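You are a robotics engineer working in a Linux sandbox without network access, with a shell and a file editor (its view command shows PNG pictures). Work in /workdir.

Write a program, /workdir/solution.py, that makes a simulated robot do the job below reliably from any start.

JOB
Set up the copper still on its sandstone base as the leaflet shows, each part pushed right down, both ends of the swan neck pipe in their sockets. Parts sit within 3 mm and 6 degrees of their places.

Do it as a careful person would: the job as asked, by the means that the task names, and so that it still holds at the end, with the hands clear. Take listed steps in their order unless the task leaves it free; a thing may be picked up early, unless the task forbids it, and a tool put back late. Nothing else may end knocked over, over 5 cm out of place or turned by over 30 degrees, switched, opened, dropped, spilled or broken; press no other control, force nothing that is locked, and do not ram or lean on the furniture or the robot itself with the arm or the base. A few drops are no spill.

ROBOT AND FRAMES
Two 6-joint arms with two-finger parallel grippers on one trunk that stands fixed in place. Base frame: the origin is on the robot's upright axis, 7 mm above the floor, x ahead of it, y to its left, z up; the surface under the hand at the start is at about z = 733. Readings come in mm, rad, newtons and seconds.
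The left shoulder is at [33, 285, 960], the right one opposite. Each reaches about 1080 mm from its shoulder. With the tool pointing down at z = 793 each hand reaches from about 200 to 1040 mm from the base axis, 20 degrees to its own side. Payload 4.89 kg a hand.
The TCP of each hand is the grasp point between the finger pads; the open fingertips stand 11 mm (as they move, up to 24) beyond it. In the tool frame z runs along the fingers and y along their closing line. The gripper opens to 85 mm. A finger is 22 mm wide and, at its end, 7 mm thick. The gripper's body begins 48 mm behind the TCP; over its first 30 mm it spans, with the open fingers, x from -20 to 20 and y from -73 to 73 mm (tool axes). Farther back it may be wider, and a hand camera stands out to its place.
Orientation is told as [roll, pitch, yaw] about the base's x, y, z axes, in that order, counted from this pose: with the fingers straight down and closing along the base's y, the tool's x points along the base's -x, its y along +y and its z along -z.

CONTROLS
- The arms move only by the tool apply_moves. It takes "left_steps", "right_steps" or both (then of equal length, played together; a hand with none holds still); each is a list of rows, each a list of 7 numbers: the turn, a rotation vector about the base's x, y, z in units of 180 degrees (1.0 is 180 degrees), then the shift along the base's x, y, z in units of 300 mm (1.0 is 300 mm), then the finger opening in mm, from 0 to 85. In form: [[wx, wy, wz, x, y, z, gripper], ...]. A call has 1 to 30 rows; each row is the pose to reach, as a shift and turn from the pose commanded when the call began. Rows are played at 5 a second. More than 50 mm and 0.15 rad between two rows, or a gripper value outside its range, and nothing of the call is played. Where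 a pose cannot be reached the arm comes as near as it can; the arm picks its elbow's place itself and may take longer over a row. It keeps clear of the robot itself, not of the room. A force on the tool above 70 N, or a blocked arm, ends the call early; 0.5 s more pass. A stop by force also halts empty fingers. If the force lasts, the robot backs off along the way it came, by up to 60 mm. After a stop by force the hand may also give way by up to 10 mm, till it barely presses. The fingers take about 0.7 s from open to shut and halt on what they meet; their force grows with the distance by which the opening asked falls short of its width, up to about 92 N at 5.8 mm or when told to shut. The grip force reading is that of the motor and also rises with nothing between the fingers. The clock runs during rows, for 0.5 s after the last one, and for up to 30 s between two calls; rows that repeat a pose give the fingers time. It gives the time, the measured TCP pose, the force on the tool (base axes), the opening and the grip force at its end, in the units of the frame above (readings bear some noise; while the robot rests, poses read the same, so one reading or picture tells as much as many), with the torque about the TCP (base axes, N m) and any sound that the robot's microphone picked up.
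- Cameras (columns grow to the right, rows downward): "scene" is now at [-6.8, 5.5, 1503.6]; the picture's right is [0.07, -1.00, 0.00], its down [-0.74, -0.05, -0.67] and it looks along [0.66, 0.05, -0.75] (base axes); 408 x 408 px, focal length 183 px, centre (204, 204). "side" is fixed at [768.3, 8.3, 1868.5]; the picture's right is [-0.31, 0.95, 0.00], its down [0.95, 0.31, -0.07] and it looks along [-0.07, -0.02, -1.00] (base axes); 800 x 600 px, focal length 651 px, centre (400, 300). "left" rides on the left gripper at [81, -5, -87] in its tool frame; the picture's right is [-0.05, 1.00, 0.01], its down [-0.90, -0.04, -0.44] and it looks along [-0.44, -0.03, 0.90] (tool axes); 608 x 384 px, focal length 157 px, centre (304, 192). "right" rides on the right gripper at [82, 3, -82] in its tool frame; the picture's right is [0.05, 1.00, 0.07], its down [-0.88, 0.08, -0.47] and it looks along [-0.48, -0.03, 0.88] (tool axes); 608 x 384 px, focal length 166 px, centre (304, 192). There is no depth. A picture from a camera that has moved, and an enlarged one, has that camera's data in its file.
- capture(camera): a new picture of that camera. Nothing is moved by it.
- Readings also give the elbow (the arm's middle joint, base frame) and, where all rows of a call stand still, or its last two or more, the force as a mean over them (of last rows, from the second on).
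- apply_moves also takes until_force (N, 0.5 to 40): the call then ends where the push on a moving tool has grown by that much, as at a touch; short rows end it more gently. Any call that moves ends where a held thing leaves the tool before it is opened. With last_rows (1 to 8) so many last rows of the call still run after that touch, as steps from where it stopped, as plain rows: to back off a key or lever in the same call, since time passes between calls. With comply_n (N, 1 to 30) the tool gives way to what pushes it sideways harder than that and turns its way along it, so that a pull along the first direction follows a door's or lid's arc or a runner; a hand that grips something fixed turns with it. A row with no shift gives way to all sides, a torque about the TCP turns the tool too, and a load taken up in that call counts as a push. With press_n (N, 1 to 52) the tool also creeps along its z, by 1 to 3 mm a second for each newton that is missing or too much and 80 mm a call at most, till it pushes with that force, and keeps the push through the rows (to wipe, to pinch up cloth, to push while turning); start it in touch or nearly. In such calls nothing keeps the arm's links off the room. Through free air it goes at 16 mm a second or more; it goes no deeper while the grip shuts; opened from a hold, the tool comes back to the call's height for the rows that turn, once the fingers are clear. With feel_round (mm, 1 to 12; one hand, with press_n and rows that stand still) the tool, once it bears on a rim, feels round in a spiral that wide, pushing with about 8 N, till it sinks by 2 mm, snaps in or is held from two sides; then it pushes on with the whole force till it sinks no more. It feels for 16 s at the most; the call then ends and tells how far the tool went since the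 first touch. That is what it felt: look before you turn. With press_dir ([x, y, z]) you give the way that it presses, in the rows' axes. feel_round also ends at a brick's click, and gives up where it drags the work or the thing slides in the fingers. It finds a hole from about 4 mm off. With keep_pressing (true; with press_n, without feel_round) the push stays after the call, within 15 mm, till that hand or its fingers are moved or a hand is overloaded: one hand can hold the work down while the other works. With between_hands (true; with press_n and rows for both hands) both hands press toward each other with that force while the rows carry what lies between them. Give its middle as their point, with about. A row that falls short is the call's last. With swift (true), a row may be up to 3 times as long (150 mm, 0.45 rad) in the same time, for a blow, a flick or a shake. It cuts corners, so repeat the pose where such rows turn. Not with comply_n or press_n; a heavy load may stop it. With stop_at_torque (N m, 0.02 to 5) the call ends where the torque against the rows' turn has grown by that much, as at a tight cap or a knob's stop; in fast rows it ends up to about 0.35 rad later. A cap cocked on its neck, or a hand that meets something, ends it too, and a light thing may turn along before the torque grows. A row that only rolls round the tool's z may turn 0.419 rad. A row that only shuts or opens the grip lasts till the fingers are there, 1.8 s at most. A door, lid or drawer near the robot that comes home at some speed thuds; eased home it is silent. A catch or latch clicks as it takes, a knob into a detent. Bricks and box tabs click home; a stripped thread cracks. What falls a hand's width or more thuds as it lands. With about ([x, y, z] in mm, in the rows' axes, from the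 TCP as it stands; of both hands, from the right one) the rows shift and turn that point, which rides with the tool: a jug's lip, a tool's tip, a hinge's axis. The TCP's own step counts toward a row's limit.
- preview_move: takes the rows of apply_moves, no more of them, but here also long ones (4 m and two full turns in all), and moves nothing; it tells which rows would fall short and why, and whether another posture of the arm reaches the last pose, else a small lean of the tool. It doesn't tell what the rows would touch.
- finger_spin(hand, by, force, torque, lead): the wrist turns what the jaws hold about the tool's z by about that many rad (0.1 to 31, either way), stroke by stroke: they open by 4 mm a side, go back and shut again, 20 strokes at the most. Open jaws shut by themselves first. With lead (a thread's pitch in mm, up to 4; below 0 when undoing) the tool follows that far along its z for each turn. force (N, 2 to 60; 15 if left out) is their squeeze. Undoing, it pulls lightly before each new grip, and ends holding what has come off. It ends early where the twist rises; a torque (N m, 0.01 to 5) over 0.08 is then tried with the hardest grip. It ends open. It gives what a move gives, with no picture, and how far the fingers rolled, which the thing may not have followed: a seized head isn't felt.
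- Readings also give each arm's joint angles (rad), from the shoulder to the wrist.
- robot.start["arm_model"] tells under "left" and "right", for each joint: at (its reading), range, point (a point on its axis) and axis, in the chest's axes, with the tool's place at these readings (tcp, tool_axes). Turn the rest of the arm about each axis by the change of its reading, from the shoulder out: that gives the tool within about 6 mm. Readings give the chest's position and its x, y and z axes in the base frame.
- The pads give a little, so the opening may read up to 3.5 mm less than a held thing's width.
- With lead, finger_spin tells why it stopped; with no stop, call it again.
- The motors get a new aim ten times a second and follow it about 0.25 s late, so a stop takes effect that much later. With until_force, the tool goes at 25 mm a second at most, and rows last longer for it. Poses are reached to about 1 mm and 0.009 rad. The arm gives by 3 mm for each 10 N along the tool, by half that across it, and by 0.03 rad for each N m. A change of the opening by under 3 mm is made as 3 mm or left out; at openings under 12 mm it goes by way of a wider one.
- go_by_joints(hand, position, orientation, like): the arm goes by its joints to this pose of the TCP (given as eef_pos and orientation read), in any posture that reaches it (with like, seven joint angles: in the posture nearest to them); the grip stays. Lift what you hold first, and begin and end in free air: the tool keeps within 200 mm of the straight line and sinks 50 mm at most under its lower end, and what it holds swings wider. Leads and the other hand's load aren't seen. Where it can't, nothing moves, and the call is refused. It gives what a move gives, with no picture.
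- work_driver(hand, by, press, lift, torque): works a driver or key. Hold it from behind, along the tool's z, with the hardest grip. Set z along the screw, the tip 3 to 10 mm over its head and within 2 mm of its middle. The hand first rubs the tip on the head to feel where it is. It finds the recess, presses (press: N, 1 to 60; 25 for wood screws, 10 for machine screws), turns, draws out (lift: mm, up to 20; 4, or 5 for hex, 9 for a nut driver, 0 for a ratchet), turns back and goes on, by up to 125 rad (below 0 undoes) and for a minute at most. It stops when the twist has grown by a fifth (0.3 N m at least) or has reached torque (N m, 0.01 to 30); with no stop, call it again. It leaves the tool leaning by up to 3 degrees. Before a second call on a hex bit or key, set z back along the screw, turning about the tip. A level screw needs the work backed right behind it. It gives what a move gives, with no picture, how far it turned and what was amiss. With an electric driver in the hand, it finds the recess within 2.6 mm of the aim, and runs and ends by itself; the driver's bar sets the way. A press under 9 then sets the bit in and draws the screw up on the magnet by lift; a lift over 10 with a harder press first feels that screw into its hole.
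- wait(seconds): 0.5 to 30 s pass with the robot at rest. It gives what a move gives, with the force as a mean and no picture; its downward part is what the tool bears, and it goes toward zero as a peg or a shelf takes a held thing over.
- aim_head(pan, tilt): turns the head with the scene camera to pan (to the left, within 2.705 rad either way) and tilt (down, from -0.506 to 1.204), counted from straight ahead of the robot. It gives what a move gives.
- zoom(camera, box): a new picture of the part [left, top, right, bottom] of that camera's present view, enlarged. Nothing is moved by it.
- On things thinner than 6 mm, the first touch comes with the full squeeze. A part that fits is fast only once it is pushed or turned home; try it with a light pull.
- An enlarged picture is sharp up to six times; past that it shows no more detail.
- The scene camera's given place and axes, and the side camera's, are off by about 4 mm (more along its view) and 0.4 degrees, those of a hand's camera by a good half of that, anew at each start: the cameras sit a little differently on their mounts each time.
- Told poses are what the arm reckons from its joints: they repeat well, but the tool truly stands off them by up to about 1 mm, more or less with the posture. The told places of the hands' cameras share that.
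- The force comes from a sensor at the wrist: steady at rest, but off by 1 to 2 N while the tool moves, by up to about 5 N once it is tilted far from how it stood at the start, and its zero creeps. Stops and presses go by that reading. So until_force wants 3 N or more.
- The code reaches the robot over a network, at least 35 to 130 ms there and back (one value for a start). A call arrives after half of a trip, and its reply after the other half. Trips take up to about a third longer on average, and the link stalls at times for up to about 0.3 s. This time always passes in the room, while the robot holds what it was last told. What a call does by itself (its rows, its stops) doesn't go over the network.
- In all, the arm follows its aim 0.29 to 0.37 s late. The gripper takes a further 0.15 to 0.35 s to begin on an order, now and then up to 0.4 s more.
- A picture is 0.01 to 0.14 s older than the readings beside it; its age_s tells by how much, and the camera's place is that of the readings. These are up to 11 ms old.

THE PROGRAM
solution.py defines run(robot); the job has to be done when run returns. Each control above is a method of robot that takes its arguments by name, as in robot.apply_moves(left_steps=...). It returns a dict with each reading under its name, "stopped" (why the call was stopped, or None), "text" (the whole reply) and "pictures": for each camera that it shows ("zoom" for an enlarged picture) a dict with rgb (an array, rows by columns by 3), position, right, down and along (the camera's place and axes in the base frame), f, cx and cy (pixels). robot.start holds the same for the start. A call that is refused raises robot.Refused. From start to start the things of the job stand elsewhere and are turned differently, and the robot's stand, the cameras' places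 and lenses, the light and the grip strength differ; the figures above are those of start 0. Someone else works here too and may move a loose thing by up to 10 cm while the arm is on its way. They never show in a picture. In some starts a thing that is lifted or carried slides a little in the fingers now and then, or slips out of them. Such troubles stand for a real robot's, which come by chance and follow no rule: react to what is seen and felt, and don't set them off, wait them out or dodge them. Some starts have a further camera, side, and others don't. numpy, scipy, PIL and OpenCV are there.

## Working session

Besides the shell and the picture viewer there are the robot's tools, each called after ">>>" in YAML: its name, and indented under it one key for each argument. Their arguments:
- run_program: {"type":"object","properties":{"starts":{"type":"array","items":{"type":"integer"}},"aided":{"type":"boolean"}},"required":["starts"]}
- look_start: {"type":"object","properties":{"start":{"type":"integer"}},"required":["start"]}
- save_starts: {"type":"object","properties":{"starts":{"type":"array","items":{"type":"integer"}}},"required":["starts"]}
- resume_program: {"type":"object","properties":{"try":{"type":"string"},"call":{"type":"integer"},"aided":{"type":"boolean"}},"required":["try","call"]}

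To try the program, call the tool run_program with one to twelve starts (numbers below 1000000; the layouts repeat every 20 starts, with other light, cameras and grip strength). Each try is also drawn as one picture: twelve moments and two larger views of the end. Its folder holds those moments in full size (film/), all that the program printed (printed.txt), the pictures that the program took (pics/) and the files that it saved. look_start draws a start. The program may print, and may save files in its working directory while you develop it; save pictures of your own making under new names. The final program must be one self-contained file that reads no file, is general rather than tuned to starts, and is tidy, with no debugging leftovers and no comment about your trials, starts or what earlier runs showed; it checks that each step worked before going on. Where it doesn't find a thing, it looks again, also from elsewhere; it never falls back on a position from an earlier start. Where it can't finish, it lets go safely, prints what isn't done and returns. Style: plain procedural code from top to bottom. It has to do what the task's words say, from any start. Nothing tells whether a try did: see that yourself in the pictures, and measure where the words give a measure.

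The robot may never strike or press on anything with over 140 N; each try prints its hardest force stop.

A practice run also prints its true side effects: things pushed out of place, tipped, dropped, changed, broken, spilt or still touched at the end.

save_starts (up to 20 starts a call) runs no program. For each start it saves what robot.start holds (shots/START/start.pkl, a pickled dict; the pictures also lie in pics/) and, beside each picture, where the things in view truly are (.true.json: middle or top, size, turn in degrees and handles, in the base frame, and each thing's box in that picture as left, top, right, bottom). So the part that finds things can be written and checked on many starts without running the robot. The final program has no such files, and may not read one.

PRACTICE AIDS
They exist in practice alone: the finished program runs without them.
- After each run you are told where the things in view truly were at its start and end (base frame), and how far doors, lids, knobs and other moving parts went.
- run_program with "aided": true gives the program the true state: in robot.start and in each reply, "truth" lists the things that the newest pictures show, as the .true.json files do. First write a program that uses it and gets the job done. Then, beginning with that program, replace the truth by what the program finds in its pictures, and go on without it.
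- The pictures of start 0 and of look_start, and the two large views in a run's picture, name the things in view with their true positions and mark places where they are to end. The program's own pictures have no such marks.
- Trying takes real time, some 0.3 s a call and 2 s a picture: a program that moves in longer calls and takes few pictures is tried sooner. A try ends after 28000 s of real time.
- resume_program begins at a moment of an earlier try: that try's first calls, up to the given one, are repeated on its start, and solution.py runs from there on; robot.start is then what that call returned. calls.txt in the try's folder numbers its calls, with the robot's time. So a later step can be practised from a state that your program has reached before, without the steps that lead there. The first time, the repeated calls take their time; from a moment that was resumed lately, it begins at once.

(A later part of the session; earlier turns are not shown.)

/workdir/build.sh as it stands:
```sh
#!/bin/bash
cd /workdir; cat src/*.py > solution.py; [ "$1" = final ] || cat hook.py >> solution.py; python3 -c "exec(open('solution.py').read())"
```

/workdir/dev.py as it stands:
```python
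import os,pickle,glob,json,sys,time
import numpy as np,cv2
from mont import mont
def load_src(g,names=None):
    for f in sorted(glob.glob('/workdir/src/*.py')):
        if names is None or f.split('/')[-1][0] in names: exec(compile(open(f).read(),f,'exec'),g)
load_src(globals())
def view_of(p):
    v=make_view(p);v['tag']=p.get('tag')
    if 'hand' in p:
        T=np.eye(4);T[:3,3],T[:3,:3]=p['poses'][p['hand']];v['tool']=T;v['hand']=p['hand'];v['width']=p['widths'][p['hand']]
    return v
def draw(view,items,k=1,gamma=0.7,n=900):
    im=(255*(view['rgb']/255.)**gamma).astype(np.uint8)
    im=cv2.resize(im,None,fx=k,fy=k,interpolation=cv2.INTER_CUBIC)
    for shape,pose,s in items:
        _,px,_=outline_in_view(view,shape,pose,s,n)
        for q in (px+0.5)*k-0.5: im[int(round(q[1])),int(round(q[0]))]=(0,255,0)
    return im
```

```bash
cd /workdir && cat hook.py; cat ends.py; tail -5 ends.txt; ls runs/020_start152; grep -n -E "FEEL|CENTRE|SEATED|HIGH|!!" runs/020_start152/trace.txt | cut -c1-200
```

```text
# ---- development hook
import pickle as _pk, time as _t, sys as _sys
_LOG=[];_J={};_T=[]
def _p(*a): _T.append(' '.join(str(x) for x in a))
def _wrap(name,after):
    f=globals()[name]
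    def g(*a,**k):
        before={h:dict(v) for h,v in _J['job']['hands'].items()} if 'job' in _J else None
        r=f(*a,**k);after(r,before,*a,**k);return r
    globals()[name]=g
np.set_printoptions(precision=1,suppress=True,linewidth=200)
_wrap('begin',lambda r,b,*a:_J.update(job=r))
def _note(r,b,job,reply):
    _J['r']=reply
    if reply.get('stopped') and 'changed by as much' not in reply['stopped']: _p(reply['time_s'],'STOP',reply['stopped'][:80],[(h['tool'][:3,3],h['width'],h['holds']) for h in job['hands'].values()])
    ex={k:v for k,v in reply.items() if k not in('text','truth','pictures','stopped','time_s','arm_model') and not k.startswith(('left_','right_','chest','head','stop')) and 'allow' not in k}
    if ex:_p(reply['time_s'],'EXTRA',ex)
_wrap('note',_note)
def _look(v,b,job,hand,*a):
    _LOG.append(dict(rgb=v['rgb'],pose=v['pose'],f=v['f'],centre=v['centre'],tool=v['tool'],width=hand['width'],hand=hand['name'],holds=hand['holds'],load=hand.get('load'),things=dict(job['things']),seated=list(job['seated']),fallen=set(job['fallen']),inh=job['pipe in holder'],table=job['table'],scale=job['scale'],t=_J['r']['time_s'],tag=_sys._getframe(2).f_code.co_name,part=_J.get('part')))
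_wrap('look',_look)
def _head(p,b,job):
    v=make_view(p);_LOG.append(dict(rgb=v['rgb'],pose=v['pose'],f=v['f'],centre=v['centre'],things=dict(job['things']),seated=list(job['seated']),fallen=set(job['fallen']),inh=job['pipe in holder'],table=job['table'],scale=job['scale'],t=_J['r']['time_s'],tag='head',part=_J.get('part')))
_wrap('head_picture',_head)
def _search(r,b,view,shape,poses,scale,*a,**k):
    fr=_sys._getframe(2).f_code.co_name
    if fr!='find':_p('   ',len(_LOG)-1,fr,[n for n in SHAPES if SHAPES[n] is shape][0],f'{r[0]:.2f}',*(((r[1]-poses[len(poses)//2])[:3,3],f'{r[2]/_J["job"]["scale"]:.3f}') if r[1] is not None else ()))
_wrap('search',_search)
def _track(r,b,view,shape,pose,scale,*a,**k):
    fr=_sys._getframe(2).f_code.co_name
    if fr!='<genexpr>':_p('   ',len(_LOG)-1,fr,'T',[n for n in SHAPES if SHAPES[n] is shape][0],f'{r[0]:.2f}',(r[1]-pose)[:3,3],f'{r[2]/_J["job"]["scale"]:.3f}')
_wrap('track',_track)
_wrap('find',lambda r,b,view,shape,*a,**k:_p('   ',len(_LOG)-1,'FIND',[n for n in SHAPES if SHAPES[n] is shape][0],f'{r[0]:.2f}',*((r[1][:3,3],f'{np.degrees(tilt_of(r[1])):.0f}') if r[1] is not None else ())))
_wrap('adjust',lambda r,b,job,hand,*a:_p('adjust',f'{r[0]:.2f}',r[1][:3,3],f'yaw {np.degrees(yaw_of(r[1])):.1f} len {r[2]*270:.1f}',(r[3]-hand['mount'])[:3,3]))
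def _load(r,b,job,hand,view):
    a=b[hand['name']]['load'];_p('    load change',(hand['load']-a)[:3,3],np.degrees(turn_between(a,hand['load'])),'w',hand['width'])
_wrap('check_load',_load)
_wrap('lower',lambda r,b,job,hand,h,force,st:_p('    lower',force,r,'z',hand['tool'][2,3],'dev',(hand['tool']-hand['aim'])[:3,3],_J['r'][hand['name']+'_force']))
_wrap('push_home',lambda r,b,job,hand,goal,*a:_p('    HIGH',hand['holds'],f'{r:.1f}',_J['r']['time_s']))
_wrap('best_grip',lambda r,b,job,name,*a:(_J.update(part=name),_p(_J['r']['time_s'],'GRIP',name,r[0]['name'],r[1][:3,3],f'yaw {np.degrees(yaw_of(r[1])):.0f} lean {np.degrees(np.arcsin(r[1][2,0])):.0f}')))
def _hcu(v,b,job,hand,*a):
    _look(dict(v,tool=hand['tool']),b,job,hand);_LOG[-1]['tag']='headclose'
_wrap('head_close_up',_hcu)
_wrap('feel_in',lambda r,b,job,hand:_p('    FEEL',(hand['tool']-b[hand['name']]['tool'])[:3,3]))
_wrap('centre',lambda r,b,job,hand:_p('    CENTRE',(hand['tool']-b[hand['name']]['tool'])[:3,3]@job['things']['base'][0][:3,:3],np.subtract(hand['force'],b[hand['name']]['force'])))
_wrap('check_seated',lambda r,b,job,hand,view,name:_p('    SEATED',name,r,off_place(job,name,job['things'][name][0])@job['things']['base'][0][:3,:2],f'tilt {np.degrees(tilt_of(job["things"][name][0])):.1f}'))
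_install=install;_S=[]
def install(job,name):
    import copy
    _S.append((_J['r']['time_s'],name,copy.deepcopy(dict(job,robot=None,head=None,hands={n:dict(h,lens=None) for n,h in job['hands'].items()}))));_J['part']=name
    return _install(job,name)
def _restore(robot,run,name,k=0):
    robot.start['pictures']={n:robot.capture(camera=n)['pictures'][n] for n in('left','right','scene')}
    job=begin(robot);st=[s for s in _pk.load(open(f'/workdir/runs/{run}/states.pkl','rb')) if s[1]==name][k][2]
    for n,h in st['hands'].items():h['lens']=job['hands'][n]['lens']
    for h in st['hands'].values():h.setdefault('failed',[])
    job.update(st,robot=robot,head=job['head'],seated=set(st['seated']));job['fallen']|=job['seated'];return job
_wrap('ease',lambda r,b,job,hand,goal,*a:_p('    ease dev',(hand['tool']-goal)[:3,3]))
_run=run;_print=print
def print(*a):_p('!!',_J['r']['time_s'],*a);_print(_J['r']['time_s'],_J.get('part'),*[str(x)[:75] for x in a])
def run(robot):
    try:_run(robot)
    finally:
        _pk.dump(_LOG,open('log.pkl','wb'));_pk.dump(_S,open('states.pkl','wb'));open('trace.txt','w').write('\n'.join(_T)+'\n');_print('cpu',round(_t.process_time()))
from lg import *
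N=list(PARTS);NOM=np.array([(-70,0,40),(-70,0,48),(-70,0,107),(-70,0,155),(-70,0,195),(75,0,50),(75,16,100),(75,0,128.5),(2.5,0,207)])
A=[]
for l in open('ends.txt'):
    run,rest=l.split(' ',1)
    if len(sys.argv)>1 and not any(a in run for a in sys.argv[1:]):continue
    R=[[float(x) for x in p.split()] for p in rest.split('|')]
    try:
        e=load(run)[-1];s=e['scale'];yaw=yaw_of(e['things']['base'][0])
    except Exception:
        s=(R[5][2]-R[1][2])/155;yaw=np.radians(R[0][3])
    B=make_pose(np.array(R[0][:3])-[0,0,59*s],yaw)
    o=apply(np.linalg.inv(B),[r[:3] for r in R[1:]])-NOM*s;A.append(o)
    print(run,f'{s:.2f}',' '.join(f'{n[:4]} {np.linalg.norm(v):.1f}' for n,v in zip(N,o)),'| pipe',o[-1].round(1),'yaws',R[7][3]-R[0][3],R[9][3]-R[0][3])
print(dict(zip(N,np.mean(A,0).round(1).tolist())))
016_start145 718 -103 800 -82|708 -37 782|708 -37 789|709 -37 845|709 -37 891|708 -37 929|728 -174 791|743 -172 838 -82|727 -174 865|716 -105 942 -83
016_start146 784 -88 812 -83|774 -14 792|774 -14 801|773 -14 863|774 -14 914|774 -13 957|793 -168 803|811 -165 856 -83|793 -168 886|782 -91 971 -84
016_start147 727 101 800 -92|730 173 780|730 174 789|730 174 849|729 174 899|729 174 941|725 23 791|741 22 842 -92|722 22 872|724 98 955 -94
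016_start148 605 -94 792 174|677 -100 772|677 -101 780|678 -101 841|677 -100 891|678 -100 933|527 -85 782|525 -102 834 174|527 -84 863|602 -91 947 173
016_start149 588 243 803 -121|624 303 784|624 302 792|625 302 850|624 303 897|624 302 937|549 180 794|563 172 843 -121|548 181 871|585 243 950 -123
calls.txt
film
film.png
log.pkl
pics
printed.txt
solution.py
states.pkl
trace.txt
45:!! 71.1 Trouble: stopped in row 3 (left hand): the held thing left the tool; the commanded pose is now the measured one.
58:    HIGH burner 0.5 83.3
60:    CENTRE [-0.5 -1.3  0.3] [-0.1  0.3 -1.5]
63:    SEATED burner True [ 0.2 -0.4] tilt 0.3
84:    HIGH stove 0.0 118.4
86:    CENTRE [ 0.3 -1.2  0.1] [ 0.2  2.4 -1.6]
89:    SEATED stove True [ 0.4 -0.8] tilt 0.2
107:    SEATED stove True [ 0.7 -0.9] tilt 0.1
115:    HIGH pot 0.2 151.1
117:    CENTRE [-0.9  0.1 -0.2] [ 0.   0.  -2.2]
120:    SEATED pot True [-0.5  0.5] tilt 0.5
136:    SEATED pot True [-0.7  0.1] tilt 0.2
144:    HIGH column -0.0 178.8
146:    CENTRE [0. 0. 0.] [ 0.4 -0.1 -1.1]
149:    SEATED column True [0.2 0.6] tilt 0.3
165:    SEATED column True [0.4 0.1] tilt 1.8
173:    HIGH dome -0.3 207.8
175:    CENTRE [-0.8 -0.2 -0.1] [-0.1 -0.2 -0.6]
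178:    SEATED dome True [-0.6  1.2] tilt 0.5
198:    HIGH flask -0.1 237.7
199:    CENTRE [0. 0. 0.] [0. 0. 0.]
202:    SEATED flask True [-0.2  0.2] tilt 0.2
225:    FEEL [ -5.    2.3 -26.8]
227:    HIGH bracket 0.3 288.8
228:    CENTRE [0. 0. 0.] [0. 0. 0.]
231:    SEATED bracket False [-4.4 -2.8] tilt 0.3
232:!! 292.3 Trouble: the bracket doesn't sit right.
254:    HIGH bracket 0.6 315.4
255:    CENTRE [0. 0. 0.] [0. 0. 0.]
258:    SEATED bracket True [0.4 0.4] tilt 0.8
274:    SEATED bracket True [ 0.  -0.1] tilt 1.9
282:    HIGH cooler 0.3 343.8
284:    CENTRE [0. 0. 0.] [-0.1 -0.1 -0.8]
287:    SEATED cooler True [-0.1 -0.4] tilt 1.1
307:    SEATED dome True [-0.7  0.4] tilt 0.4
310:    SEATED cooler True [-0.1 -0.7] tilt 1.2
323:    FEEL [-3.2  2.2 -5.9]
326:    HIGH pipe 4.2 381.5
328:!! 383.3 Trouble: the pipe stops 4 mm short of its seat.
340:    SEATED dome True [0.3 0.6] tilt 0.9
343:    SEATED cooler True [ 0.4 -0.6] tilt 1.0
356:    FEEL [-2.   1.5 -6.9]
359:    HIGH pipe 4.5 403.9
361:!! 405.7 Trouble: the pipe stops 4 mm short of its seat.
373:    SEATED dome True [0.8 0.5] tilt 1.0
376:    SEATED cooler True [ 0.7 -0.6] tilt 1.4
388:    HIGH pipe -0.4 421.4
390:    CENTRE [-0.6  1.3  0.3] [-0.4 -1.   0.3]
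395:    SEATED pipe True [ 0.3 -3.2] tilt 1.0
396:!! 426.3 Trouble: the pipe sits 3.2 mm off its place.
418:    SEATED dome True [ 0.1 -0.1] tilt 0.6
421:    SEATED cooler True [ 0.4 -1.6] tilt 1.7
433:    HIGH pipe 0.0 450.9
435:    CENTRE [1.  2.7 0.4] [-1.1  1.2 -0.4]
440:    SEATED pipe True [-0.  -2.5] tilt 0.5
441:!! 460.7 The still is set up.
```

```bash
cd /workdir && sed -n 203,260p runs/020_start152/trace.txt | cut -c1-200; echo ------; grep -n -E "FEEL|!!" runs/020_*/trace.txt | cut -c1-160
```

```text
241.3 GRIP bracket right [ 793.2 -249.   775.8] yaw 19 lean -14
    42 refind T bracket 0.91 [ 0.6  1.  -0. ] 1.001
    42 refind T base 0.96 [0.1 0.4 0. ] 1.000
    42 refind T holder 0.85 [0.6 0.7 0. ] 1.001
    42 refind T cooler 0.85 [-0.9  0.8 -0. ] 1.002
252.0 GRIP bracket right [ 793.7 -247.9  775.8] yaw 19 lean -14
    lower 8 False z 775.8 dev [ 0.  -0.3  0. ] [-0.5, 1.0, 0.3]
    43 take T bracket 0.84 [ 0.5  0.4 -0. ] 1.006
    43 take bracket 0.84 [0. 0. 0.] 1.006
    ease dev [ 0.  -0.1  0.2]
    44 check_load T bracket 0.71 [-0.3  0.5  0.1] 1.006
    44 check_load bracket 0.72 [-15.7  -5.6  15.3] 1.006
    44 check_load bracket 0.71 [-0.  -0.  -0.2] 1.006
    load change [ 0.1  0.6 -0.2] [0.  0.1 0.1] w 20.4
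    44 refind T base 0.96 [-0.7 -0.5 -0. ] 1.001
    45 check_load T bracket 0.80 [-0.1 -0.1  0.1] 1.006
    45 check_load bracket 0.81 [-15.5  -5.8  15.3] 1.006
    45 check_load bracket 0.80 [-0.1  0.  -0.2] 1.006
    load change [ 0.1 -0.1 -0.1] [-0.   0.1  0.1] w 20.4
    ease dev [ 0.4 -0.4 -0.1]
    lower 4 True z 884.9 dev [0.4 0.3 0. ] [-0.2, -0.1, -2.1]
286.7 EXTRA {'the right tool went since the first touch': [-4.9, 2.1, -0.1]}
    FEEL [ -5.    2.3 -26.8]
    lower 15 True z 858.2 dev [0.2 0.8 0. ] [0.2, -0.7, 0.7]
    HIGH bracket 0.3 288.8
    CENTRE [0. 0. 0.] [0. 0. 0.]
    46 check_seated T bracket 0.82 [-0.2 -0.7  0.2] 1.000
    46 check_seated bracket 0.82 [-4.3  2.6  0.2] 1.000
    SEATED bracket False [-4.4 -2.8] tilt 0.3
!! 292.3 Trouble: the bracket doesn't sit right.
292.3 GRIP bracket right [ 851.6 -103.1  858.4] yaw 20 lean -15
    47 refind T bracket 0.85 [ 0.1 -0.6  0. ] 1.000
    47 refind T base 0.91 [-4.   2.9 -0. ] 1.000
    47 refind T holder 0.88 [-0.2 -0.9  0. ] 1.002
294.4 GRIP bracket right [ 850.9 -104.   858.3] yaw 20 lean -16
    lower 8 False z 858.6 dev [-0.1  0.   0.3] [-0.1, 0.0, -0.4]
    48 take T bracket 0.77 [-0.3  0.1  0.7] 1.000
    48 take bracket 0.77 [-0. -0. -0.] 1.000
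    ease dev [-0.1  0.4 -0.9]
    49 check_load T bracket 0.70 [-0.   0.5 -0.2] 1.000
    49 check_load bracket 0.71 [-15.7  -5.4  15.7] 1.000
    49 check_load bracket 0.70 [-0.2 -0.1 -0.6] 1.000
    load change [-0.1  0.5  0.2] [-0.   0.9 -0. ] w 20.4
    49 refind T base 0.97 [-0.5  0.8 -0. ] 1.000
    50 check_load T bracket 0.81 [-0.1 -0.   0. ] 1.000
    50 check_load bracket 0.82 [-15.8  -5.7  15.3] 1.000
    50 check_load bracket 0.82 [-0.  -0.  -0.1] 1.000
    load change [ 0.1  0.  -0.1] [-0.   0.1 -0. ] w 20.4
    ease dev [ 0.5 -0.5 -0.4]
    lower 4 True z 858.3 dev [0.6 0.2 0. ] [-0.3, -0.2, 0.1]
    lower 15 True z 858.3 dev [0.6 0.2 0. ] [-0.7, 0.5, 0.8]
    HIGH bracket 0.6 315.4
    CENTRE [0. 0. 0.] [0. 0. 0.]
    51 check_seated T bracket 0.82 [-0.  -0.3  0.1] 1.000
    51 check_seated bracket 0.82 [ 0.7 -0.2  0.1] 1.000
    SEATED bracket True [0.4 0.4] tilt 0.8
319.2 GRIP cooler right [ 710.3 -332.7  807.2] yaw 3 lean -0
    52 refind T cooler 0.82 [0.7 0.1 0. ] 1.002
------
runs/020_start141/trace.txt:207:!! 256.1 Trouble: stopped in row 5 (left hand): the held thing left the tool; the commanded pose is now the measured one.
runs/020_start141/trace.txt:315:!! 377.7 Trouble: the pipe sits 2.7 mm off its place.
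runs/020_start141/trace.txt:360:!! 413.8 The still is set up.
runs/020_start144/trace.txt:232:    FEEL [  0.4  -1.5 -27.9]
runs/020_start144/trace.txt:307:!! 315.1 The still is set up.
runs/020_start150/trace.txt:297:!! 340.8 The still is set up.
runs/020_start151/trace.txt:303:!! 342.8 The still is set up.
runs/020_start152/trace.txt:45:!! 71.1 Trouble: stopped in row 3 (left hand): the held thing left the tool; the commanded pose is now the measured one.
runs/020_start152/trace.txt:225:    FEEL [ -5.    2.3 -26.8]
runs/020_start152/trace.txt:232:!! 292.3 Trouble: the bracket doesn't sit right.
runs/020_start152/trace.txt:323:    FEEL [-3.2  2.2 -5.9]
runs/020_start152/trace.txt:328:!! 383.3 Trouble: the pipe stops 4 mm short of its seat.
runs/020_start152/trace.txt:356:    FEEL [-2.   1.5 -6.9]
runs/020_start152/trace.txt:361:!! 405.7 Trouble: the pipe stops 4 mm short of its seat.
runs/020_start152/trace.txt:396:!! 426.3 Trouble: the pipe sits 3.2 mm off its place.
runs/020_start152/trace.txt:441:!! 460.7 The still is set up.
runs/020_start153/trace.txt:291:    FEEL [-3.7  2.8 -7.7]
runs/020_start153/trace.txt:301:!! 356.0 The still is set up.
runs/020_start154/trace.txt:296:!! 341.6 The still is set up.
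runs/020_start155/trace.txt:97:!! 126.8 Trouble: the pot is not between the fingers.
runs/020_start155/trace.txt:313:!! 361.2 The still is set up.
runs/020_start156/trace.txt:41:!! 60.9 Trouble: the burner is not between the fingers.
runs/020_start156/trace.txt:225:!! 251.2 Trouble: stopped in row 4 (right hand): the held thing left the tool; the commanded pose is now the measured one.
runs/020_start156/trace.txt:330:!! 360.5 The still is set up.
runs/020_start157/trace.txt:302:!! 330.5 The still is set up.
runs/020_start158/trace.txt:119:    FEEL [-5.   0.9 -4.1]
runs/020_start158/trace.txt:306:!! 330.4 The still is set up.
runs/020_start159/trace.txt:127:!! 139.8 Trouble: the column is not between the fingers.
runs/020_start159/trace.txt:240:    FEEL [  2.4   5.4 -25.5]
runs/020_start159/trace.txt:247:!! 274.8 Trouble: the bracket doesn't sit right.
runs/020_start159/trace.txt:345:!! 368.3 The still is set up.
```

```bash
cd /workdir && cat lg.py; cat exb.sh; cat ex6.py; cat ex7.py; cat runs/020_start152/printed.txt; tail -3 runs/020_start152/calls.txt | cut -c1-300
```

```text
from dev import *
np.set_printoptions(precision=2,suppress=True,linewidth=170)
def load(run):
    d=glob.glob(f'/workdir/runs/{run}')[0];return pickle.load(open(d+'/log.pkl','rb'))
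def V(e):
    P=e['pose'];v=make_view(dict(rgb=e['rgb'],position=P[:3,3],right=P[:3,0],down=P[:3,1],along=P[:3,2],f=e['f'],cx=e['centre'][0]+.5,cy=e['centre'][1]+.5))
    if 'tool' in e:v['tool']=e['tool'];v['cover']=apply(e['tool'],finger_faces(e['width']))
    return v
def J(e):
    return {'things':dict(e['things']),'seated':list(e['seated']),'table':e['table'],'scale':e['scale'],'pipe in holder':e.get('inh',True),'fallen':set(e.get('fallen',()))}
def show(e,outl=True,k=1):
    th=dict(e['things'])
    if e.get('holds'):th[e['holds']]=(e['tool']@e['load'],th[e['holds']][1])
    v=V(e);im=(255*(v['rgb']/255.)**0.7).astype(np.uint8);im=cv2.resize(im,None,fx=k,fy=k,interpolation=cv2.INTER_CUBIC)
    for n in th if outl else []:
        _,px,_=outline_in_view(covered({'things':th},v,n),SHAPES[n],*th[n],500)
        for q in (px+0.5)*k-0.5: im[int(round(q[1])),int(round(q[0]))]=(0,255,0)
    return im
if __name__=='__main__':
    ims=[]
    for a in sys.argv[3:]:
        r,ids=a.split(':');L=load(r)
        ims+=[show(L[int(i.rstrip('n'))],not i.endswith('n')) for i in ids.split(',')]
    mont(ims,int(sys.argv[1]),'/tmp/a.png',int(sys.argv[2]))
#!/bin/bash
# exb.sh exN.py "python tail"
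cd /workdir; ./build.sh; cat $1 >> solution.py; echo "$2" >> solution.py

def _run(robot):
    job=_restore(robot,RUN,NAME);name=NAME
    hand=fetch(job,name)
    for drop in DROPS:
        goal=nudge(make_pose([drop[0],drop[1],job['table']+drop[2]]),about=drop[3])@make_pose(-hand['aim'][:3,3])@hand['aim']
        travel(job,hand,goal)
        set_fingers(job,hand,85);robot.wait(seconds=1)
    global PARTS
    n=0
    while name not in job['seated'] and n<8:
        n+=1
        try:install(job,next(p for p in PARTS if p not in job['seated']))
        except RuntimeError as e:print('Trouble',e)
    clear_hands(job);print(job['seated'])

def wiggle(job,hand,force,R,n=30,turns=3.75):
    a=np.arange(1,n+1)/n;r=R*np.minimum(a/0.7,(1-a)/0.3)
    start=hand["aim"]
    poses=[make_pose([ri*np.cos(2*np.pi*turns*t),ri*np.sin(2*np.pi*turns*t),0])@start for ri,t in zip(r,a)]
    rows = [[0,0,0, *(pose - start)[:3, 3] / 300, 0] for pose in poses]
    reply=job["robot"].apply_moves(**{hand["name"] + "_steps": np.array(rows).tolist()},press_n=force,press_dir=[0,0,-1])
    note(job,reply);hand["aim"]=hand["tool"];return reply
def feel(job,hand,force,R):
    reply=job["robot"].apply_moves(**{hand["name"] + "_steps": [[0,0,0,0,0,0,0]]*2},press_n=force,feel_round=R,press_dir=[0,0,-1])
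    note(job,reply);hand["aim"]=hand["tool"];return reply
def _run(robot):
    job=_restore(robot,RUN,NAME);name=NAME
    hand=fetch(job,name)
    entry = PARTS[name]["depth"] * job["scale"] + 12
    number = choose_place(job, hand, places_in_seat)
    goal=lambda:places_in_seat(job, hand, name)[number][1] @ np.linalg.inv(hand["load"])
    for k,(err,method) in enumerate(TESTS):
        if k%3==0:
            travel(job, hand, peek_pose(name, goal()))
            view=check_base(job,hand)
            for host in PARTS[name]["mouths"]:
                if host!='base':check_seated(job,view,host)
            _print('  load',hand['load'][:3,3],'base',job['things']['base'][0][:2,3])
            come_down(job, hand, raised(goal(), entry))
            check_load(job, hand, look(job, hand, held_spots(job, hand), 15))
        g=nudge(goal(),[*err,0])
        ease(job, hand, raised(g, entry - 6));f0=hand['force']
        lower(job,hand,g[2,3]-8,4,1.5)
        h0=hand["tool"][2,3]-g[2,3];t0=_J['r']['time_s'];m=_J['r'][hand['name']+'_moment']
        if h0>2:
            r=method[0](job,hand,*method[1:])
            if k<1 or method[0] is feel:_print('     ',r['stopped'],r['text'][:r['text'].find('time_s')][:200])
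        _print(err,method[0].__name__,method[1:],f'first {h0:.1f}',f0,'after',(np.linalg.inv(goal())@hand['tool'])[:3,3],_J['r'][hand['name']+'_force'],round(_J['r']['time_s']-t0,1))
        try:ease(job,hand,at_height(hand['aim'],g[2,3]+entry),5)
        except RuntimeError as e:_print(e)
71.1 burner Trouble: stopped in row 3 (left hand): the held thing left the tool; the co
292.3 bracket Trouble: the bracket doesn't sit right.
383.3 pipe Trouble: the pipe stops 4 mm short of its seat.
405.7 pipe Trouble: the pipe stops 4 mm short of its seat.
426.3 pipe Trouble: the pipe sits 3.2 mm off its place.
460.7 pipe The still is set up.
cpu 51
267 456.3 s zoom
268 456.4 s zoom
269 460.7 s apply_moves
```

```bash
cd /workdir && sed -n 288,441p runs/020_start152/trace.txt | cut -c1-160
```

```text
348.2 GRIP pipe right [ 922.1 -321.5  844.2] yaw 65 lean 0
    57 refind T holder 0.88 [-0.2  0.2 -0. ] 0.999
    57 refind T base 0.97 [ 0.1  0.2 -0. ] 0.999
350.7 GRIP pipe right [ 922.  -321.3  844.2] yaw 65 lean 0
    lower 8 False z 844.1 dev [ 0.1  0.2 -0.1] [0.7, 0.0, 1.0]
    58 take T pipe 0.84 [ 0.1  1.1 -0. ] 0.999
    58 take pipe 0.84 [ 0.  0. -0.] 0.999
    ease dev [0.1 0.  0.1]
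    59 align_head cooler 0.86 [-0.  -1.5  0. ] 1.000
    59 align_head dome 0.86 [-0.7 -0.1 -0. ] 1.000
    60 check_load T pipe 0.87 [-0.5 -0.2  0. ] 0.999
    60 check_load pipe 0.80 [ 10.9 -32.8  11.1] 0.999
    60 check_load pipe 0.85 [  9.4 -32.4  13.6] 0.999
    60 check_load pipe 0.88 [2.4 0.9 0.9] 0.999
    60 check_load pipe 0.88 [-0.4 -0.8 -0.3] 0.999
    load change [-0.   0.5 -0. ] [-0.2 -0.   0. ] w 14.7
    60 refind T base 0.90 [-0.  -1.4  0. ] 1.000
    60 check_seated T dome 0.88 [-1.  -0.5 -0.1] 1.000
    60 check_seated dome 0.88 [-0.2  0.6 -0.1] 1.000
    SEATED dome True [-0.7  0.4] tilt 0.4
    60 check_seated T cooler 0.87 [1.2 1.  0.2] 1.000
    60 check_seated cooler 0.87 [ 0.1 -0.3  0.1] 1.000
    SEATED cooler True [-0.1 -0.7] tilt 1.2
    61 align_head cooler 0.76 [0.8 1.5 0. ] 1.000
    61 align_head dome 0.82 [ 0.7 -0.2  0. ] 1.000
    62 check_load T pipe 0.85 [-3.8 -1.4  0.1] 0.999
    62 check_load pipe 0.85 [ 11.6 -33.   12.8] 0.999
    62 check_load pipe 0.85 [ 11.2 -32.5  12.5] 0.999
    62 check_load pipe 0.86 [2.4 0.1 0.2] 0.999
    62 check_load pipe 0.86 [-0.4  0.  -0. ] 0.999
    load change [ 0.1  4.1 -0.2] [-3.  -0.  -0.3] w 14.7
    ease dev [-0.   0.   0.5]
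    lower 4 True z 990.8 dev [ 0.4 -0.2  0. ] [-0.8, 0.3, 1.1]
376.9 STOP stopped in row 2 (right hand): it sank and bears again, or is held from two side [(array([ 440.1,  560. , 1119.9]), 53.1, None), (array([786.5, -52.5
376.9 EXTRA {'the right tool went since the first touch': [-2.8, 1.9, -5.2]}
    FEEL [-3.2  2.2 -5.9]
    lower 15 True z 984.9 dev [0.  0.1 0. ] [0.7, 0.3, 0.2]
    lower 30 True z 984.9 dev [0.7 0.  0. ] [-0.5, 0.7, 2.5]
    HIGH pipe 4.2 381.5
    ease dev [ 0.7  0.3 -0.1]
!! 383.3 Trouble: the pipe stops 4 mm short of its seat.
    63 align_head cooler 0.88 [-0.2 -0.8 -0. ] 1.000
    63 align_head dome 0.86 [ 1.  -0.1 -0. ] 1.000
    64 check_load T pipe 0.83 [-1.7 -0.6  0. ] 0.999
    64 check_load pipe 0.84 [ 12.1 -33.5  12.6] 0.999
    64 check_load pipe 0.84 [ 10.6 -32.9  12.9] 0.999
    64 check_load pipe 0.88 [3.3 0.8 0.2] 0.999
    64 check_load pipe 0.89 [-0.1 -0.3  0.1] 0.999
    load change [ 0.1  1.8 -0.1] [-1.4  0.  -0.1] w 14.5
    64 refind T base 0.95 [-0.1  0.  -0. ] 0.999
    64 check_seated T dome 0.91 [ 0.4 -1.2 -0. ] 1.000
    64 check_seated dome 0.91 [ 0.2 -0.4 -0. ] 1.000
    SEATED dome True [0.3 0.6] tilt 0.9
    64 check_seated T cooler 0.90 [ 0.9 -0.4  0.1] 1.000
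    64 check_seated cooler 0.91 [ 0.2 -0.8  0.1] 1.000
    SEATED cooler True [ 0.4 -0.6] tilt 1.0
    65 align_head cooler 0.74 [-1.4  0.8 -0. ] 1.000
    65 align_head dome 0.84 [ 0.6 -0.1  0. ] 1.000
    66 check_load T pipe 0.83 [-2.3 -0.8  0. ] 0.999
    66 check_load pipe 0.83 [ 10.2 -33.5  12.3] 0.999
    66 check_load pipe 0.84 [ 13.1 -32.9  12.9] 0.999
    66 check_load pipe 0.86 [4.3 0.3 0.6] 0.999
    66 check_load pipe 0.86 [0. 0. 0.] 0.999
    load change [ 0.1  2.4 -0.2] [-1.7  0.  -0.2] w 14.5
    ease dev [ 0.  -0.3  0.2]
    lower 4 True z 992.2 dev [-0.4 -0.2  0. ] [0.0, 0.1, 1.8]
399.1 STOP stopped in row 2 (right hand): it sank and bears again, or is held from two side [(array([ 440. ,  560.1, 1119.9]), 53.1, None), (array([787.1, -53.9
399.1 EXTRA {'the right tool went since the first touch': [-2.0, 1.7, -6.4]}
    FEEL [-2.   1.5 -6.9]
    lower 15 True z 985.3 dev [-0.2  0.   0. ] [-1.3, 0.6, 0.8]
    lower 30 True z 985.1 dev [ 0.6 -0.4  0. ] [-0.7, 0.8, 1.8]
    HIGH pipe 4.5 403.9
    ease dev [ 0.8 -0.5 -0.5]
!! 405.7 Trouble: the pipe stops 4 mm short of its seat.
    67 align_head cooler 0.88 [-0.4  0.1 -0. ] 1.000
    67 align_head dome 0.89 [ 0.7 -0.2  0. ] 1.000
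    68 check_load T pipe 0.81 [-1.2 -0.4  0.1] 0.999
    68 check_load pipe 0.78 [ 16.2 -34.2  11.5] 0.999
    68 check_load pipe 0.85 [ 14.1 -33.   13. ] 0.999
    68 check_load pipe 0.88 [4.4 1.2 0.4] 0.999
    68 check_load pipe 0.88 [-1.6 -0.6 -0.1] 0.999
    load change [ 1.7 -6.1 -0.5] [4.5 1.  0.5] w 14.5
    68 refind T base 0.92 [0.1 0.2 0. ] 0.999
    68 check_seated T dome 0.92 [-0.  -0.5  0. ] 1.000
    68 check_seated dome 0.93 [ 0.2 -0.9  0. ] 1.000
    SEATED dome True [0.8 0.5] tilt 1.0
    68 check_seated T cooler 0.90 [ 0.4 -0.3  0.1] 1.000
    68 check_seated cooler 0.90 [ 0.7 -1.1  0.1] 1.000
    SEATED cooler True [ 0.7 -0.6] tilt 1.4
    69 align_head cooler 0.70 [-0.9  0.4  0. ] 1.000
    69 align_head dome 0.85 [ 0.5 -0.1  0. ] 1.000
    70 check_load T pipe 0.86 [-2.7 -0.9  0.1] 0.999
    70 check_load pipe 0.85 [ 10.4 -33.   12.7] 0.999
    70 check_load pipe 0.88 [ 11.7 -33.1  12.9] 0.999
    70 check_load pipe 0.88 [ 0.1 -0.   0. ] 0.999
    70 check_load pipe 0.88 [ 0.1 -0.   0. ] 0.999
    load change [ 0.   2.8 -0.2] [-2.1  0.  -0.2] w 14.5
    ease dev [ 0.2 -0.3 -0.2]
    lower 4 True z 980.2 dev [-0.3  0.   0. ] [-1.1, 0.6, 0.7]
    lower 15 True z 979.3 dev [-0.2  0.   0. ] [-0.7, 0.4, 0.5]
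    HIGH pipe -0.4 421.4
    ease dev [-0.5  0.2 -0. ]
    CENTRE [-0.6  1.3  0.3] [-0.4 -1.   0.3]
    71 align_head cooler 0.72 [-1.6 -0.2  0. ] 1.000
    71 align_head dome 0.82 [0.6 0.5 0. ] 1.000
    72 check_seated T pipe 0.55 [ 0.7 -2.4 -0.6] 1.000
    72 check_seated pipe 0.81 [-3.6 -0.9  0. ] 1.000
    SEATED pipe True [ 0.3 -3.2] tilt 1.0
!! 426.3 Trouble: the pipe sits 3.2 mm off its place.
426.3 GRIP pipe right [787.6 -55.3 980.9] yaw 108 lean -0
    73 refind T pipe 0.70 [ 1.5  3.2 -2.1] 1.000
    73 refind pipe 0.70 [ 1.5  3.2 -2.1] 1.000
    73 FIND pipe 0.00
    73 refind T base 0.92 [0.7 0.1 0. ] 1.000
428.2 GRIP pipe right [787.6 -54.9 978.8] yaw 108 lean -2
    lower 8 False z 979.1 dev [-0.1  0.1  0.3] [1.0, 1.4, -0.2]
    74 take T pipe 0.83 [ 1.9 -1.7  1.6] 1.000
    74 take pipe 0.83 [-0.  -0.1  0.1] 1.000
    ease dev [-0.  0.  0.]
    75 align_head cooler 0.85 [-1.1 -0.5 -0. ] 1.000
    75 align_head dome 0.89 [0.4 0.4 0. ] 1.000
    76 check_load T pipe 0.83 [-1.6 -0.5  0. ] 1.000
    76 check_load pipe 0.79 [ 10.  -30.2  12.1] 1.000
    76 check_load pipe 0.86 [ 13.6 -32.8  13.9] 1.000
    76 check_load pipe 0.88 [-1.2  0.3  0.1] 1.000
    76 check_load pipe 0.88 [ 0.1 -0.   0. ] 1.000
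    load change [-0.   1.7 -0. ] [-1.1  0.  -0.2] w 14.5
    76 refind T base 0.90 [-0.   0.2 -0. ] 1.000
    76 check_seated T dome 0.83 [-0.6  0.3 -0. ] 1.000
    76 check_seated dome 0.83 [-0.4 -0.4 -0.1] 1.000
    SEATED dome True [ 0.1 -0.1] tilt 0.6
    76 check_seated T cooler 0.86 [-0.8  0.   0.1] 1.000
    76 check_seated cooler 0.86 [-0.2 -1.   0.1] 1.000
    SEATED cooler True [ 0.4 -1.6] tilt 1.7
    77 align_head cooler 0.78 [ 0.6 -0.4  0. ] 1.000
    77 align_head dome 0.84 [ 0.5 -0.2  0. ] 1.000
    78 check_load T pipe 0.81 [2.1 0.7 0. ] 1.000
    78 check_load pipe 0.74 [ 10.1 -28.3  11.1] 1.000
    78 check_load pipe 0.87 [ 10.1 -32.9  13.7] 1.000
    78 check_load pipe 0.87 [1.1 0.1 0.1] 1.000
    78 check_load pipe 0.88 [-0.1  0.  -0. ] 1.000
    load change [ 0.1 -2.6 -0.2] [2.  1.5 0.4] w 14.5
    ease dev [-0.1  0.4  0.2]
    lower 4 True z 979.6 dev [-0.5  0.2  0. ] [0.4, 0.0, 1.1]
    lower 15 True z 979.3 dev [-0.5  0.1  0. ] [0.3, -0.2, 0.9]
    HIGH pipe 0.0 450.9
    ease dev [-0.4 -0.2  0.1]
    CENTRE [1.  2.7 0.4] [-1.1  1.2 -0.4]
    79 align_head cooler 0.74 [0.2 0.4 0. ] 1.000
    79 align_head dome 0.87 [ 0.5 -0.2 -0. ] 1.000
    80 check_seated T pipe 0.50 [ 1.1 -2.9  0.1] 1.000
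    80 check_seated pipe 0.83 [-1.  -0.1 -0.4] 1.000
    SEATED pipe True [-0.  -2.5] tilt 0.5
!! 460.7 The still is set up.
```

```bash
cd /workdir && for d in runs/020_*; do echo "== $d $(grep adjust $d/trace.txt | head -1 | cut -c1-70)"; awk '/GRIP pipe/{p=1} p' $d/trace.txt | grep -E "load change|FEEL|HIGH|CENTRE|SEATED pipe|!!" | cut -c1-100; done
```

```text
== runs/020_start141 adjust 0.95 [634.4  -2.  745.6] yaw -76.0 len 253.9 [ 0.7 -2.6 -1.2]
    load change [ 0.1  1.5 -0. ] [-1.  0. -0.] w 14.8
    load change [ 0.  -1.1  0. ] [0.9 0.  0.1] w 14.8
    HIGH pipe -0.2 372.3
    CENTRE [0.5 2.4 0.3] [-1.5  0.2 -1.1]
    SEATED pipe True [ 0.1 -2.7] tilt 0.5
!! 377.7 Trouble: the pipe sits 2.7 mm off its place.
    load change [ 0.1 -0.3  0. ] [0.4 0.  0.1] w 14.8
    load change [ 0.  -0.8 -0. ] [0.6 0.  0. ] w 14.8
    HIGH pipe -0.0 403.9
    CENTRE [0.5 1.7 0.4] [-1.4  0.2 -0.9]
    SEATED pipe True [ 0.4 -1.6] tilt 0.5
!! 413.8 The still is set up.
== runs/020_start144 adjust 0.95 [673.7   2.9 738.5] yaw -4.9 len 252.6 [-5.  -2.1  4.3]
    load change [-0.  -1.4 -0. ] [ 0.9  0.  -0.6] w 14.8
    load change [0.  1.9 0. ] [-1.3 -0.   0.7] w 14.8
    HIGH pipe -0.1 307.4
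    CENTRE [0. 0. 0.] [0. 0. 0.]
    SEATED pipe True [-0.7 -0.8] tilt 1.2
!! 315.1 The still is set up.
== runs/020_start150 adjust 0.95 [700.8 122.1 750.8] yaw -69.0 len 250.7 [-3.7 -5.   3. ]
    load change [0.  0.4 0. ] [ 0.1  0.  -0.2] w 14.8
    load change [ 0.  -0.8 -0. ] [-0.   0.   0.6] w 14.8
    HIGH pipe 0.2 330.1
    CENTRE [0.8 1.9 0.2] [-1.9  0.1 -0.7]
    SEATED pipe True [-0.2  0.8] tilt 1.2
!! 340.8 The still is set up.
== runs/020_start151 adjust 0.93 [642.7  30.7 743.7] yaw -79.3 len 283.9 [-2.9 -3.5 -1.6]
    load change [-0.  -1.4 -0. ] [ 1. -0.  0.] w 16.5
    load change [ 0.   1.7 -0. ] [-1.1  0.  -0.1] w 16.5
    HIGH pipe -0.3 333.3
    CENTRE [0.7 2.3 0.1] [-1.2 -0.1 -1.8]
    SEATED pipe True [ 0.4 -0.7] tilt 0.2
!! 342.8 The still is set up.
== runs/020_start152 adjust 0.95 [793.6 -54.1 746.1] yaw -69.5 len 252.7 [-1.4 -0.8 -2.4]
    load change [-0.   0.5 -0. ] [-0.2 -0.   0. ] w 14.7
    load change [ 0.1  4.1 -0.2] [-3.  -0.  -0.3] w 14.7
    FEEL [-3.2  2.2 -5.9]
    HIGH pipe 4.2 381.5
!! 383.3 Trouble: the pipe stops 4 mm short of its seat.
    load change [ 0.1  1.8 -0.1] [-1.4  0.  -0.1] w 14.5
    load change [ 0.1  2.4 -0.2] [-1.7  0.  -0.2] w 14.5
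    FEEL [-2.   1.5 -6.9]
    HIGH pipe 4.5 403.9
!! 405.7 Trouble: the pipe stops 4 mm short of its seat.
    load change [ 1.7 -6.1 -0.5] [4.5 1.  0.5] w 14.5
    load change [ 0.   2.8 -0.2] [-2.1  0.  -0.2] w 14.5
    HIGH pipe -0.4 421.4
    CENTRE [-0.6  1.3  0.3] [-0.4 -1.   0.3]
    SEATED pipe True [ 0.3 -3.2] tilt 1.0
!! 426.3 Trouble: the pipe sits 3.2 mm off its place.
    load change [-0.   1.7 -0. ] [-1.1  0.  -0.2] w 14.5
    load change [ 0.1 -2.6 -0.2] [2.  1.5 0.4] w 14.5
    HIGH pipe 0.0 450.9
    CENTRE [1.  2.7 0.4] [-1.1  1.2 -0.4]
    SEATED pipe True [-0.  -2.5] tilt 0.5
!! 460.7 The still is set up.
== runs/020_start153 adjust 0.96 [606.5 -14.1 740.2] yaw -175.0 len 275.4 [-0.8 -1.  -2.2]
    load change [-0.  -0.8 -0. ] [ 0.3  0.  -0.1] w 16.0
    load change [-0.   1.2  0. ] [-0.7  0.   0.1] w 16.0
    FEEL [-3.7  2.8 -7.7]
    HIGH pipe 0.2 345.9
    CENTRE [-1.2  3.  -0.1] [-1.9  1.5 -1.3]
    SEATED pipe True [ 1.8 -0.4] tilt 0.5
!! 356.0 The still is set up.
== runs/020_start154 adjust 0.94 [745.  203.7 739.6] yaw -159.4 len 250.7 [-3.1 -1.9 -0.6]
    load change [0.  0.8 0. ] [-0.2 -0.  -0.1] w 14.8
    load change [ 0.  -1.3  0. ] [0.8 0.  0.1] w 14.8
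    HIGH pipe 0.3 331.0
    CENTRE [0. 0. 0.] [0. 0. 0.]
    SEATED pipe True [0.2 1.1] tilt 0.7
!! 341.6 The still is set up.
== runs/020_start155 adjust 0.91 [562.9 -12.  747.7] yaw -117.7 len 285.1 [ 1.2 -4.3 -1.6]
    load change [ 0. -1. -0.] [ 0.7  0.  -0.1] w 16.3
    load change [ 0.  -1.2 -0. ] [ 0.9  0.  -0. ] w 16.3
    HIGH pipe -0.1 351.9
    CENTRE [1.4 0.8 0.5] [-0.3  1.5  0. ]
    SEATED pipe True [ 0.6 -2.2] tilt 0.8
!! 361.2 The still is set up.
== runs/020_start156 adjust 0.90 [527.5  56.3 744.4] yaw -126.3 len 276.1 [-3.5 -2.4  6.9]
    load change [ 0.  -0.7  0. ] [ 0.7  0.  -0.1] w 15.9
    load change [ 0.1 -0.5  0. ] [0.4 0.  0.1] w 15.9
    HIGH pipe -0.3 350.8
    CENTRE [0.1 1.6 0. ] [-0.6  0.  -1.8]
    SEATED pipe True [ 1.  -0.3] tilt 1.8
!! 360.5 The still is set up.
== runs/020_start157 adjust 0.94 [678.2 109.6 731.9] yaw -116.6 len 282.8 [ 2.8 -4.3 -4.2]
    load change [ 0. -1. -0.] [ 0.7  0.  -0. ] w 16.4
    load change [ 0.   3.2 -0. ] [-2.  -0.   0.1] w 16.4
    HIGH pipe -0.5 320.8
    CENTRE [0.5 0.5 0.6] [0.1 0.5 0.4]
    SEATED pipe True [ 0.2 -1. ] tilt 1.4
!! 330.5 The still is set up.
== runs/020_start158 adjust 0.94 [613.9  33.2 744.5] yaw -101.1 len 266.3 [-1.  -2.2  0. ]
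    load change [0.  0.3 0. ] [-0.3 -0.   0.1] w 15.6
    load change [-0.   1.4  0. ] [-1.  -0.   0.1] w 15.6
    HIGH pipe 0.6 322.4
    CENTRE [0. 0. 0.] [0. 0. 0.]
    SEATED pipe True [1.  0.3] tilt 0.7
!! 330.4 The still is set up.
== runs/020_start159 adjust 0.95 [667.9 -18.5 744.9] yaw -174.9 len 279.1 [ 0.7 -0.9  1.7]
    load change [-0.   0.8 -0. ] [-0.6  0.  -0.2] w 16.1
    load change [-0.  -0.4 -0. ] [ 0.2 -0.  -0.1] w 16.1
    HIGH pipe -0.5 359.5
    CENTRE [-0.   1.   0.2] [ 0.   0.4 -1.4]
    SEATED pipe True [0.4 1.5] tilt 0.6
!! 368.3 The still is set up.
```

```bash
cd /workdir && python3 lg.py 2 900 020_start152:61,62,59,60 && cat ev3.py ev4.py
```

```text
from lg import *
import os,dev
np.set_printoptions(precision=1)
runs=sorted(os.path.basename(d) for a in sys.argv[1:] for d in glob.glob(f'runs/{a}'))
def pic(e):P=e['pose'];return dict(rgb=e['rgb'],position=P[:3,3],right=P[:3,0],down=P[:3,1],along=P[:3,2],f=e['f'],cx=e['centre'][0]+.5,cy=e['centre'][1]+.5)
rng=np.random.default_rng(1);tips=np.array([[-72.5,0,52],[72.5,0,0]])
for r in runs:
    L=load(r);k=[i for i,e in enumerate(L) if e['tag']=='headclose']
    if not k:continue
    i=k[0];e=L[i-1];h=[x for x in L if x['tag']=='head'][0];j0=J([x for x in L if x['tag']=='look_before_taking'][0])
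    j0['things']={n:j0['things'][n] for n in('base','leaflet') if n in j0['things']};j0['head']=make_view(pic(h));head_view(j0,pic(h));H=j0['head']['pose']
    dev.enlarged=lambda *a:make_view(pic(L[i]))
    def go_(load):
        j=J(e);j['head']=dict(pose=H);hand=dict(side=1 if e['hand']=='left' else -1,tool=e['tool'],width=e['width'],holds='pipe',load=load)
        j['things']['pipe']=(e['tool']@load,j['things']['pipe'][1])
        try:check_load(j,hand,V(e))
        except RuntimeError as x:print(x)
        return hand['load'],j
    t=time.time();ref,j=go_(e['load']);t=time.time()-t
    p=(e['tool']@ref)[:3,3]
    print(r,f'{t:.1f}s head shift',apply(j['head']['pose']@np.linalg.inv(H),p)-p,'tips change',*(apply(e['tool']@ref,tips)-apply(e['tool']@e['load'],tips)),end=' | ')
    for q in range(6):
        S=pipe_sleeve(j);l=nudge(np.eye(4),[rng.uniform(-8,8),0,rng.uniform(-15,2)],[0,rng.uniform(-.3,.3),0])@nudge(ref@S,about=[rng.uniform(-.2,.2),0,0])@np.linalg.inv(S)
        print(round(abs(apply(go_(l)[0],tips)-apply(ref,tips)).max(),1),end=' ')
    print()
exec(open('ev3.py').read().replace("    p=(e['tool']@ref)","""    for v in paired(j,dict(side=1 if e['hand']=='left' else -1,tool=e['tool'],width=e['width']),V(e),e['tool']@ref):
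        P,sz=j['things']['pipe'];im=draw(v,[(SHAPES['pipe'],P,sz)],3,n=500);q=np.clip(project(v,apply(P,SHAPES['pipe']['spots']*sz)),0,v['rgb'].shape[1::-1])*3;c=(q.min(0)+q.max(0))/2;h=int((q.max(0)-q.min(0)).max()/2+25)
        ims.append(cv2.getRectSubPix(im,(2*h,2*h),tuple(c)));print(r,match(v,SHAPES['pipe'],P,sz),sz/j['scale'])
    continue
    p=(e['tool']@ref)""").replace('rng=np','ims=[];rng=np'))
mont(ims,4,'/tmp/a.png',520)
```

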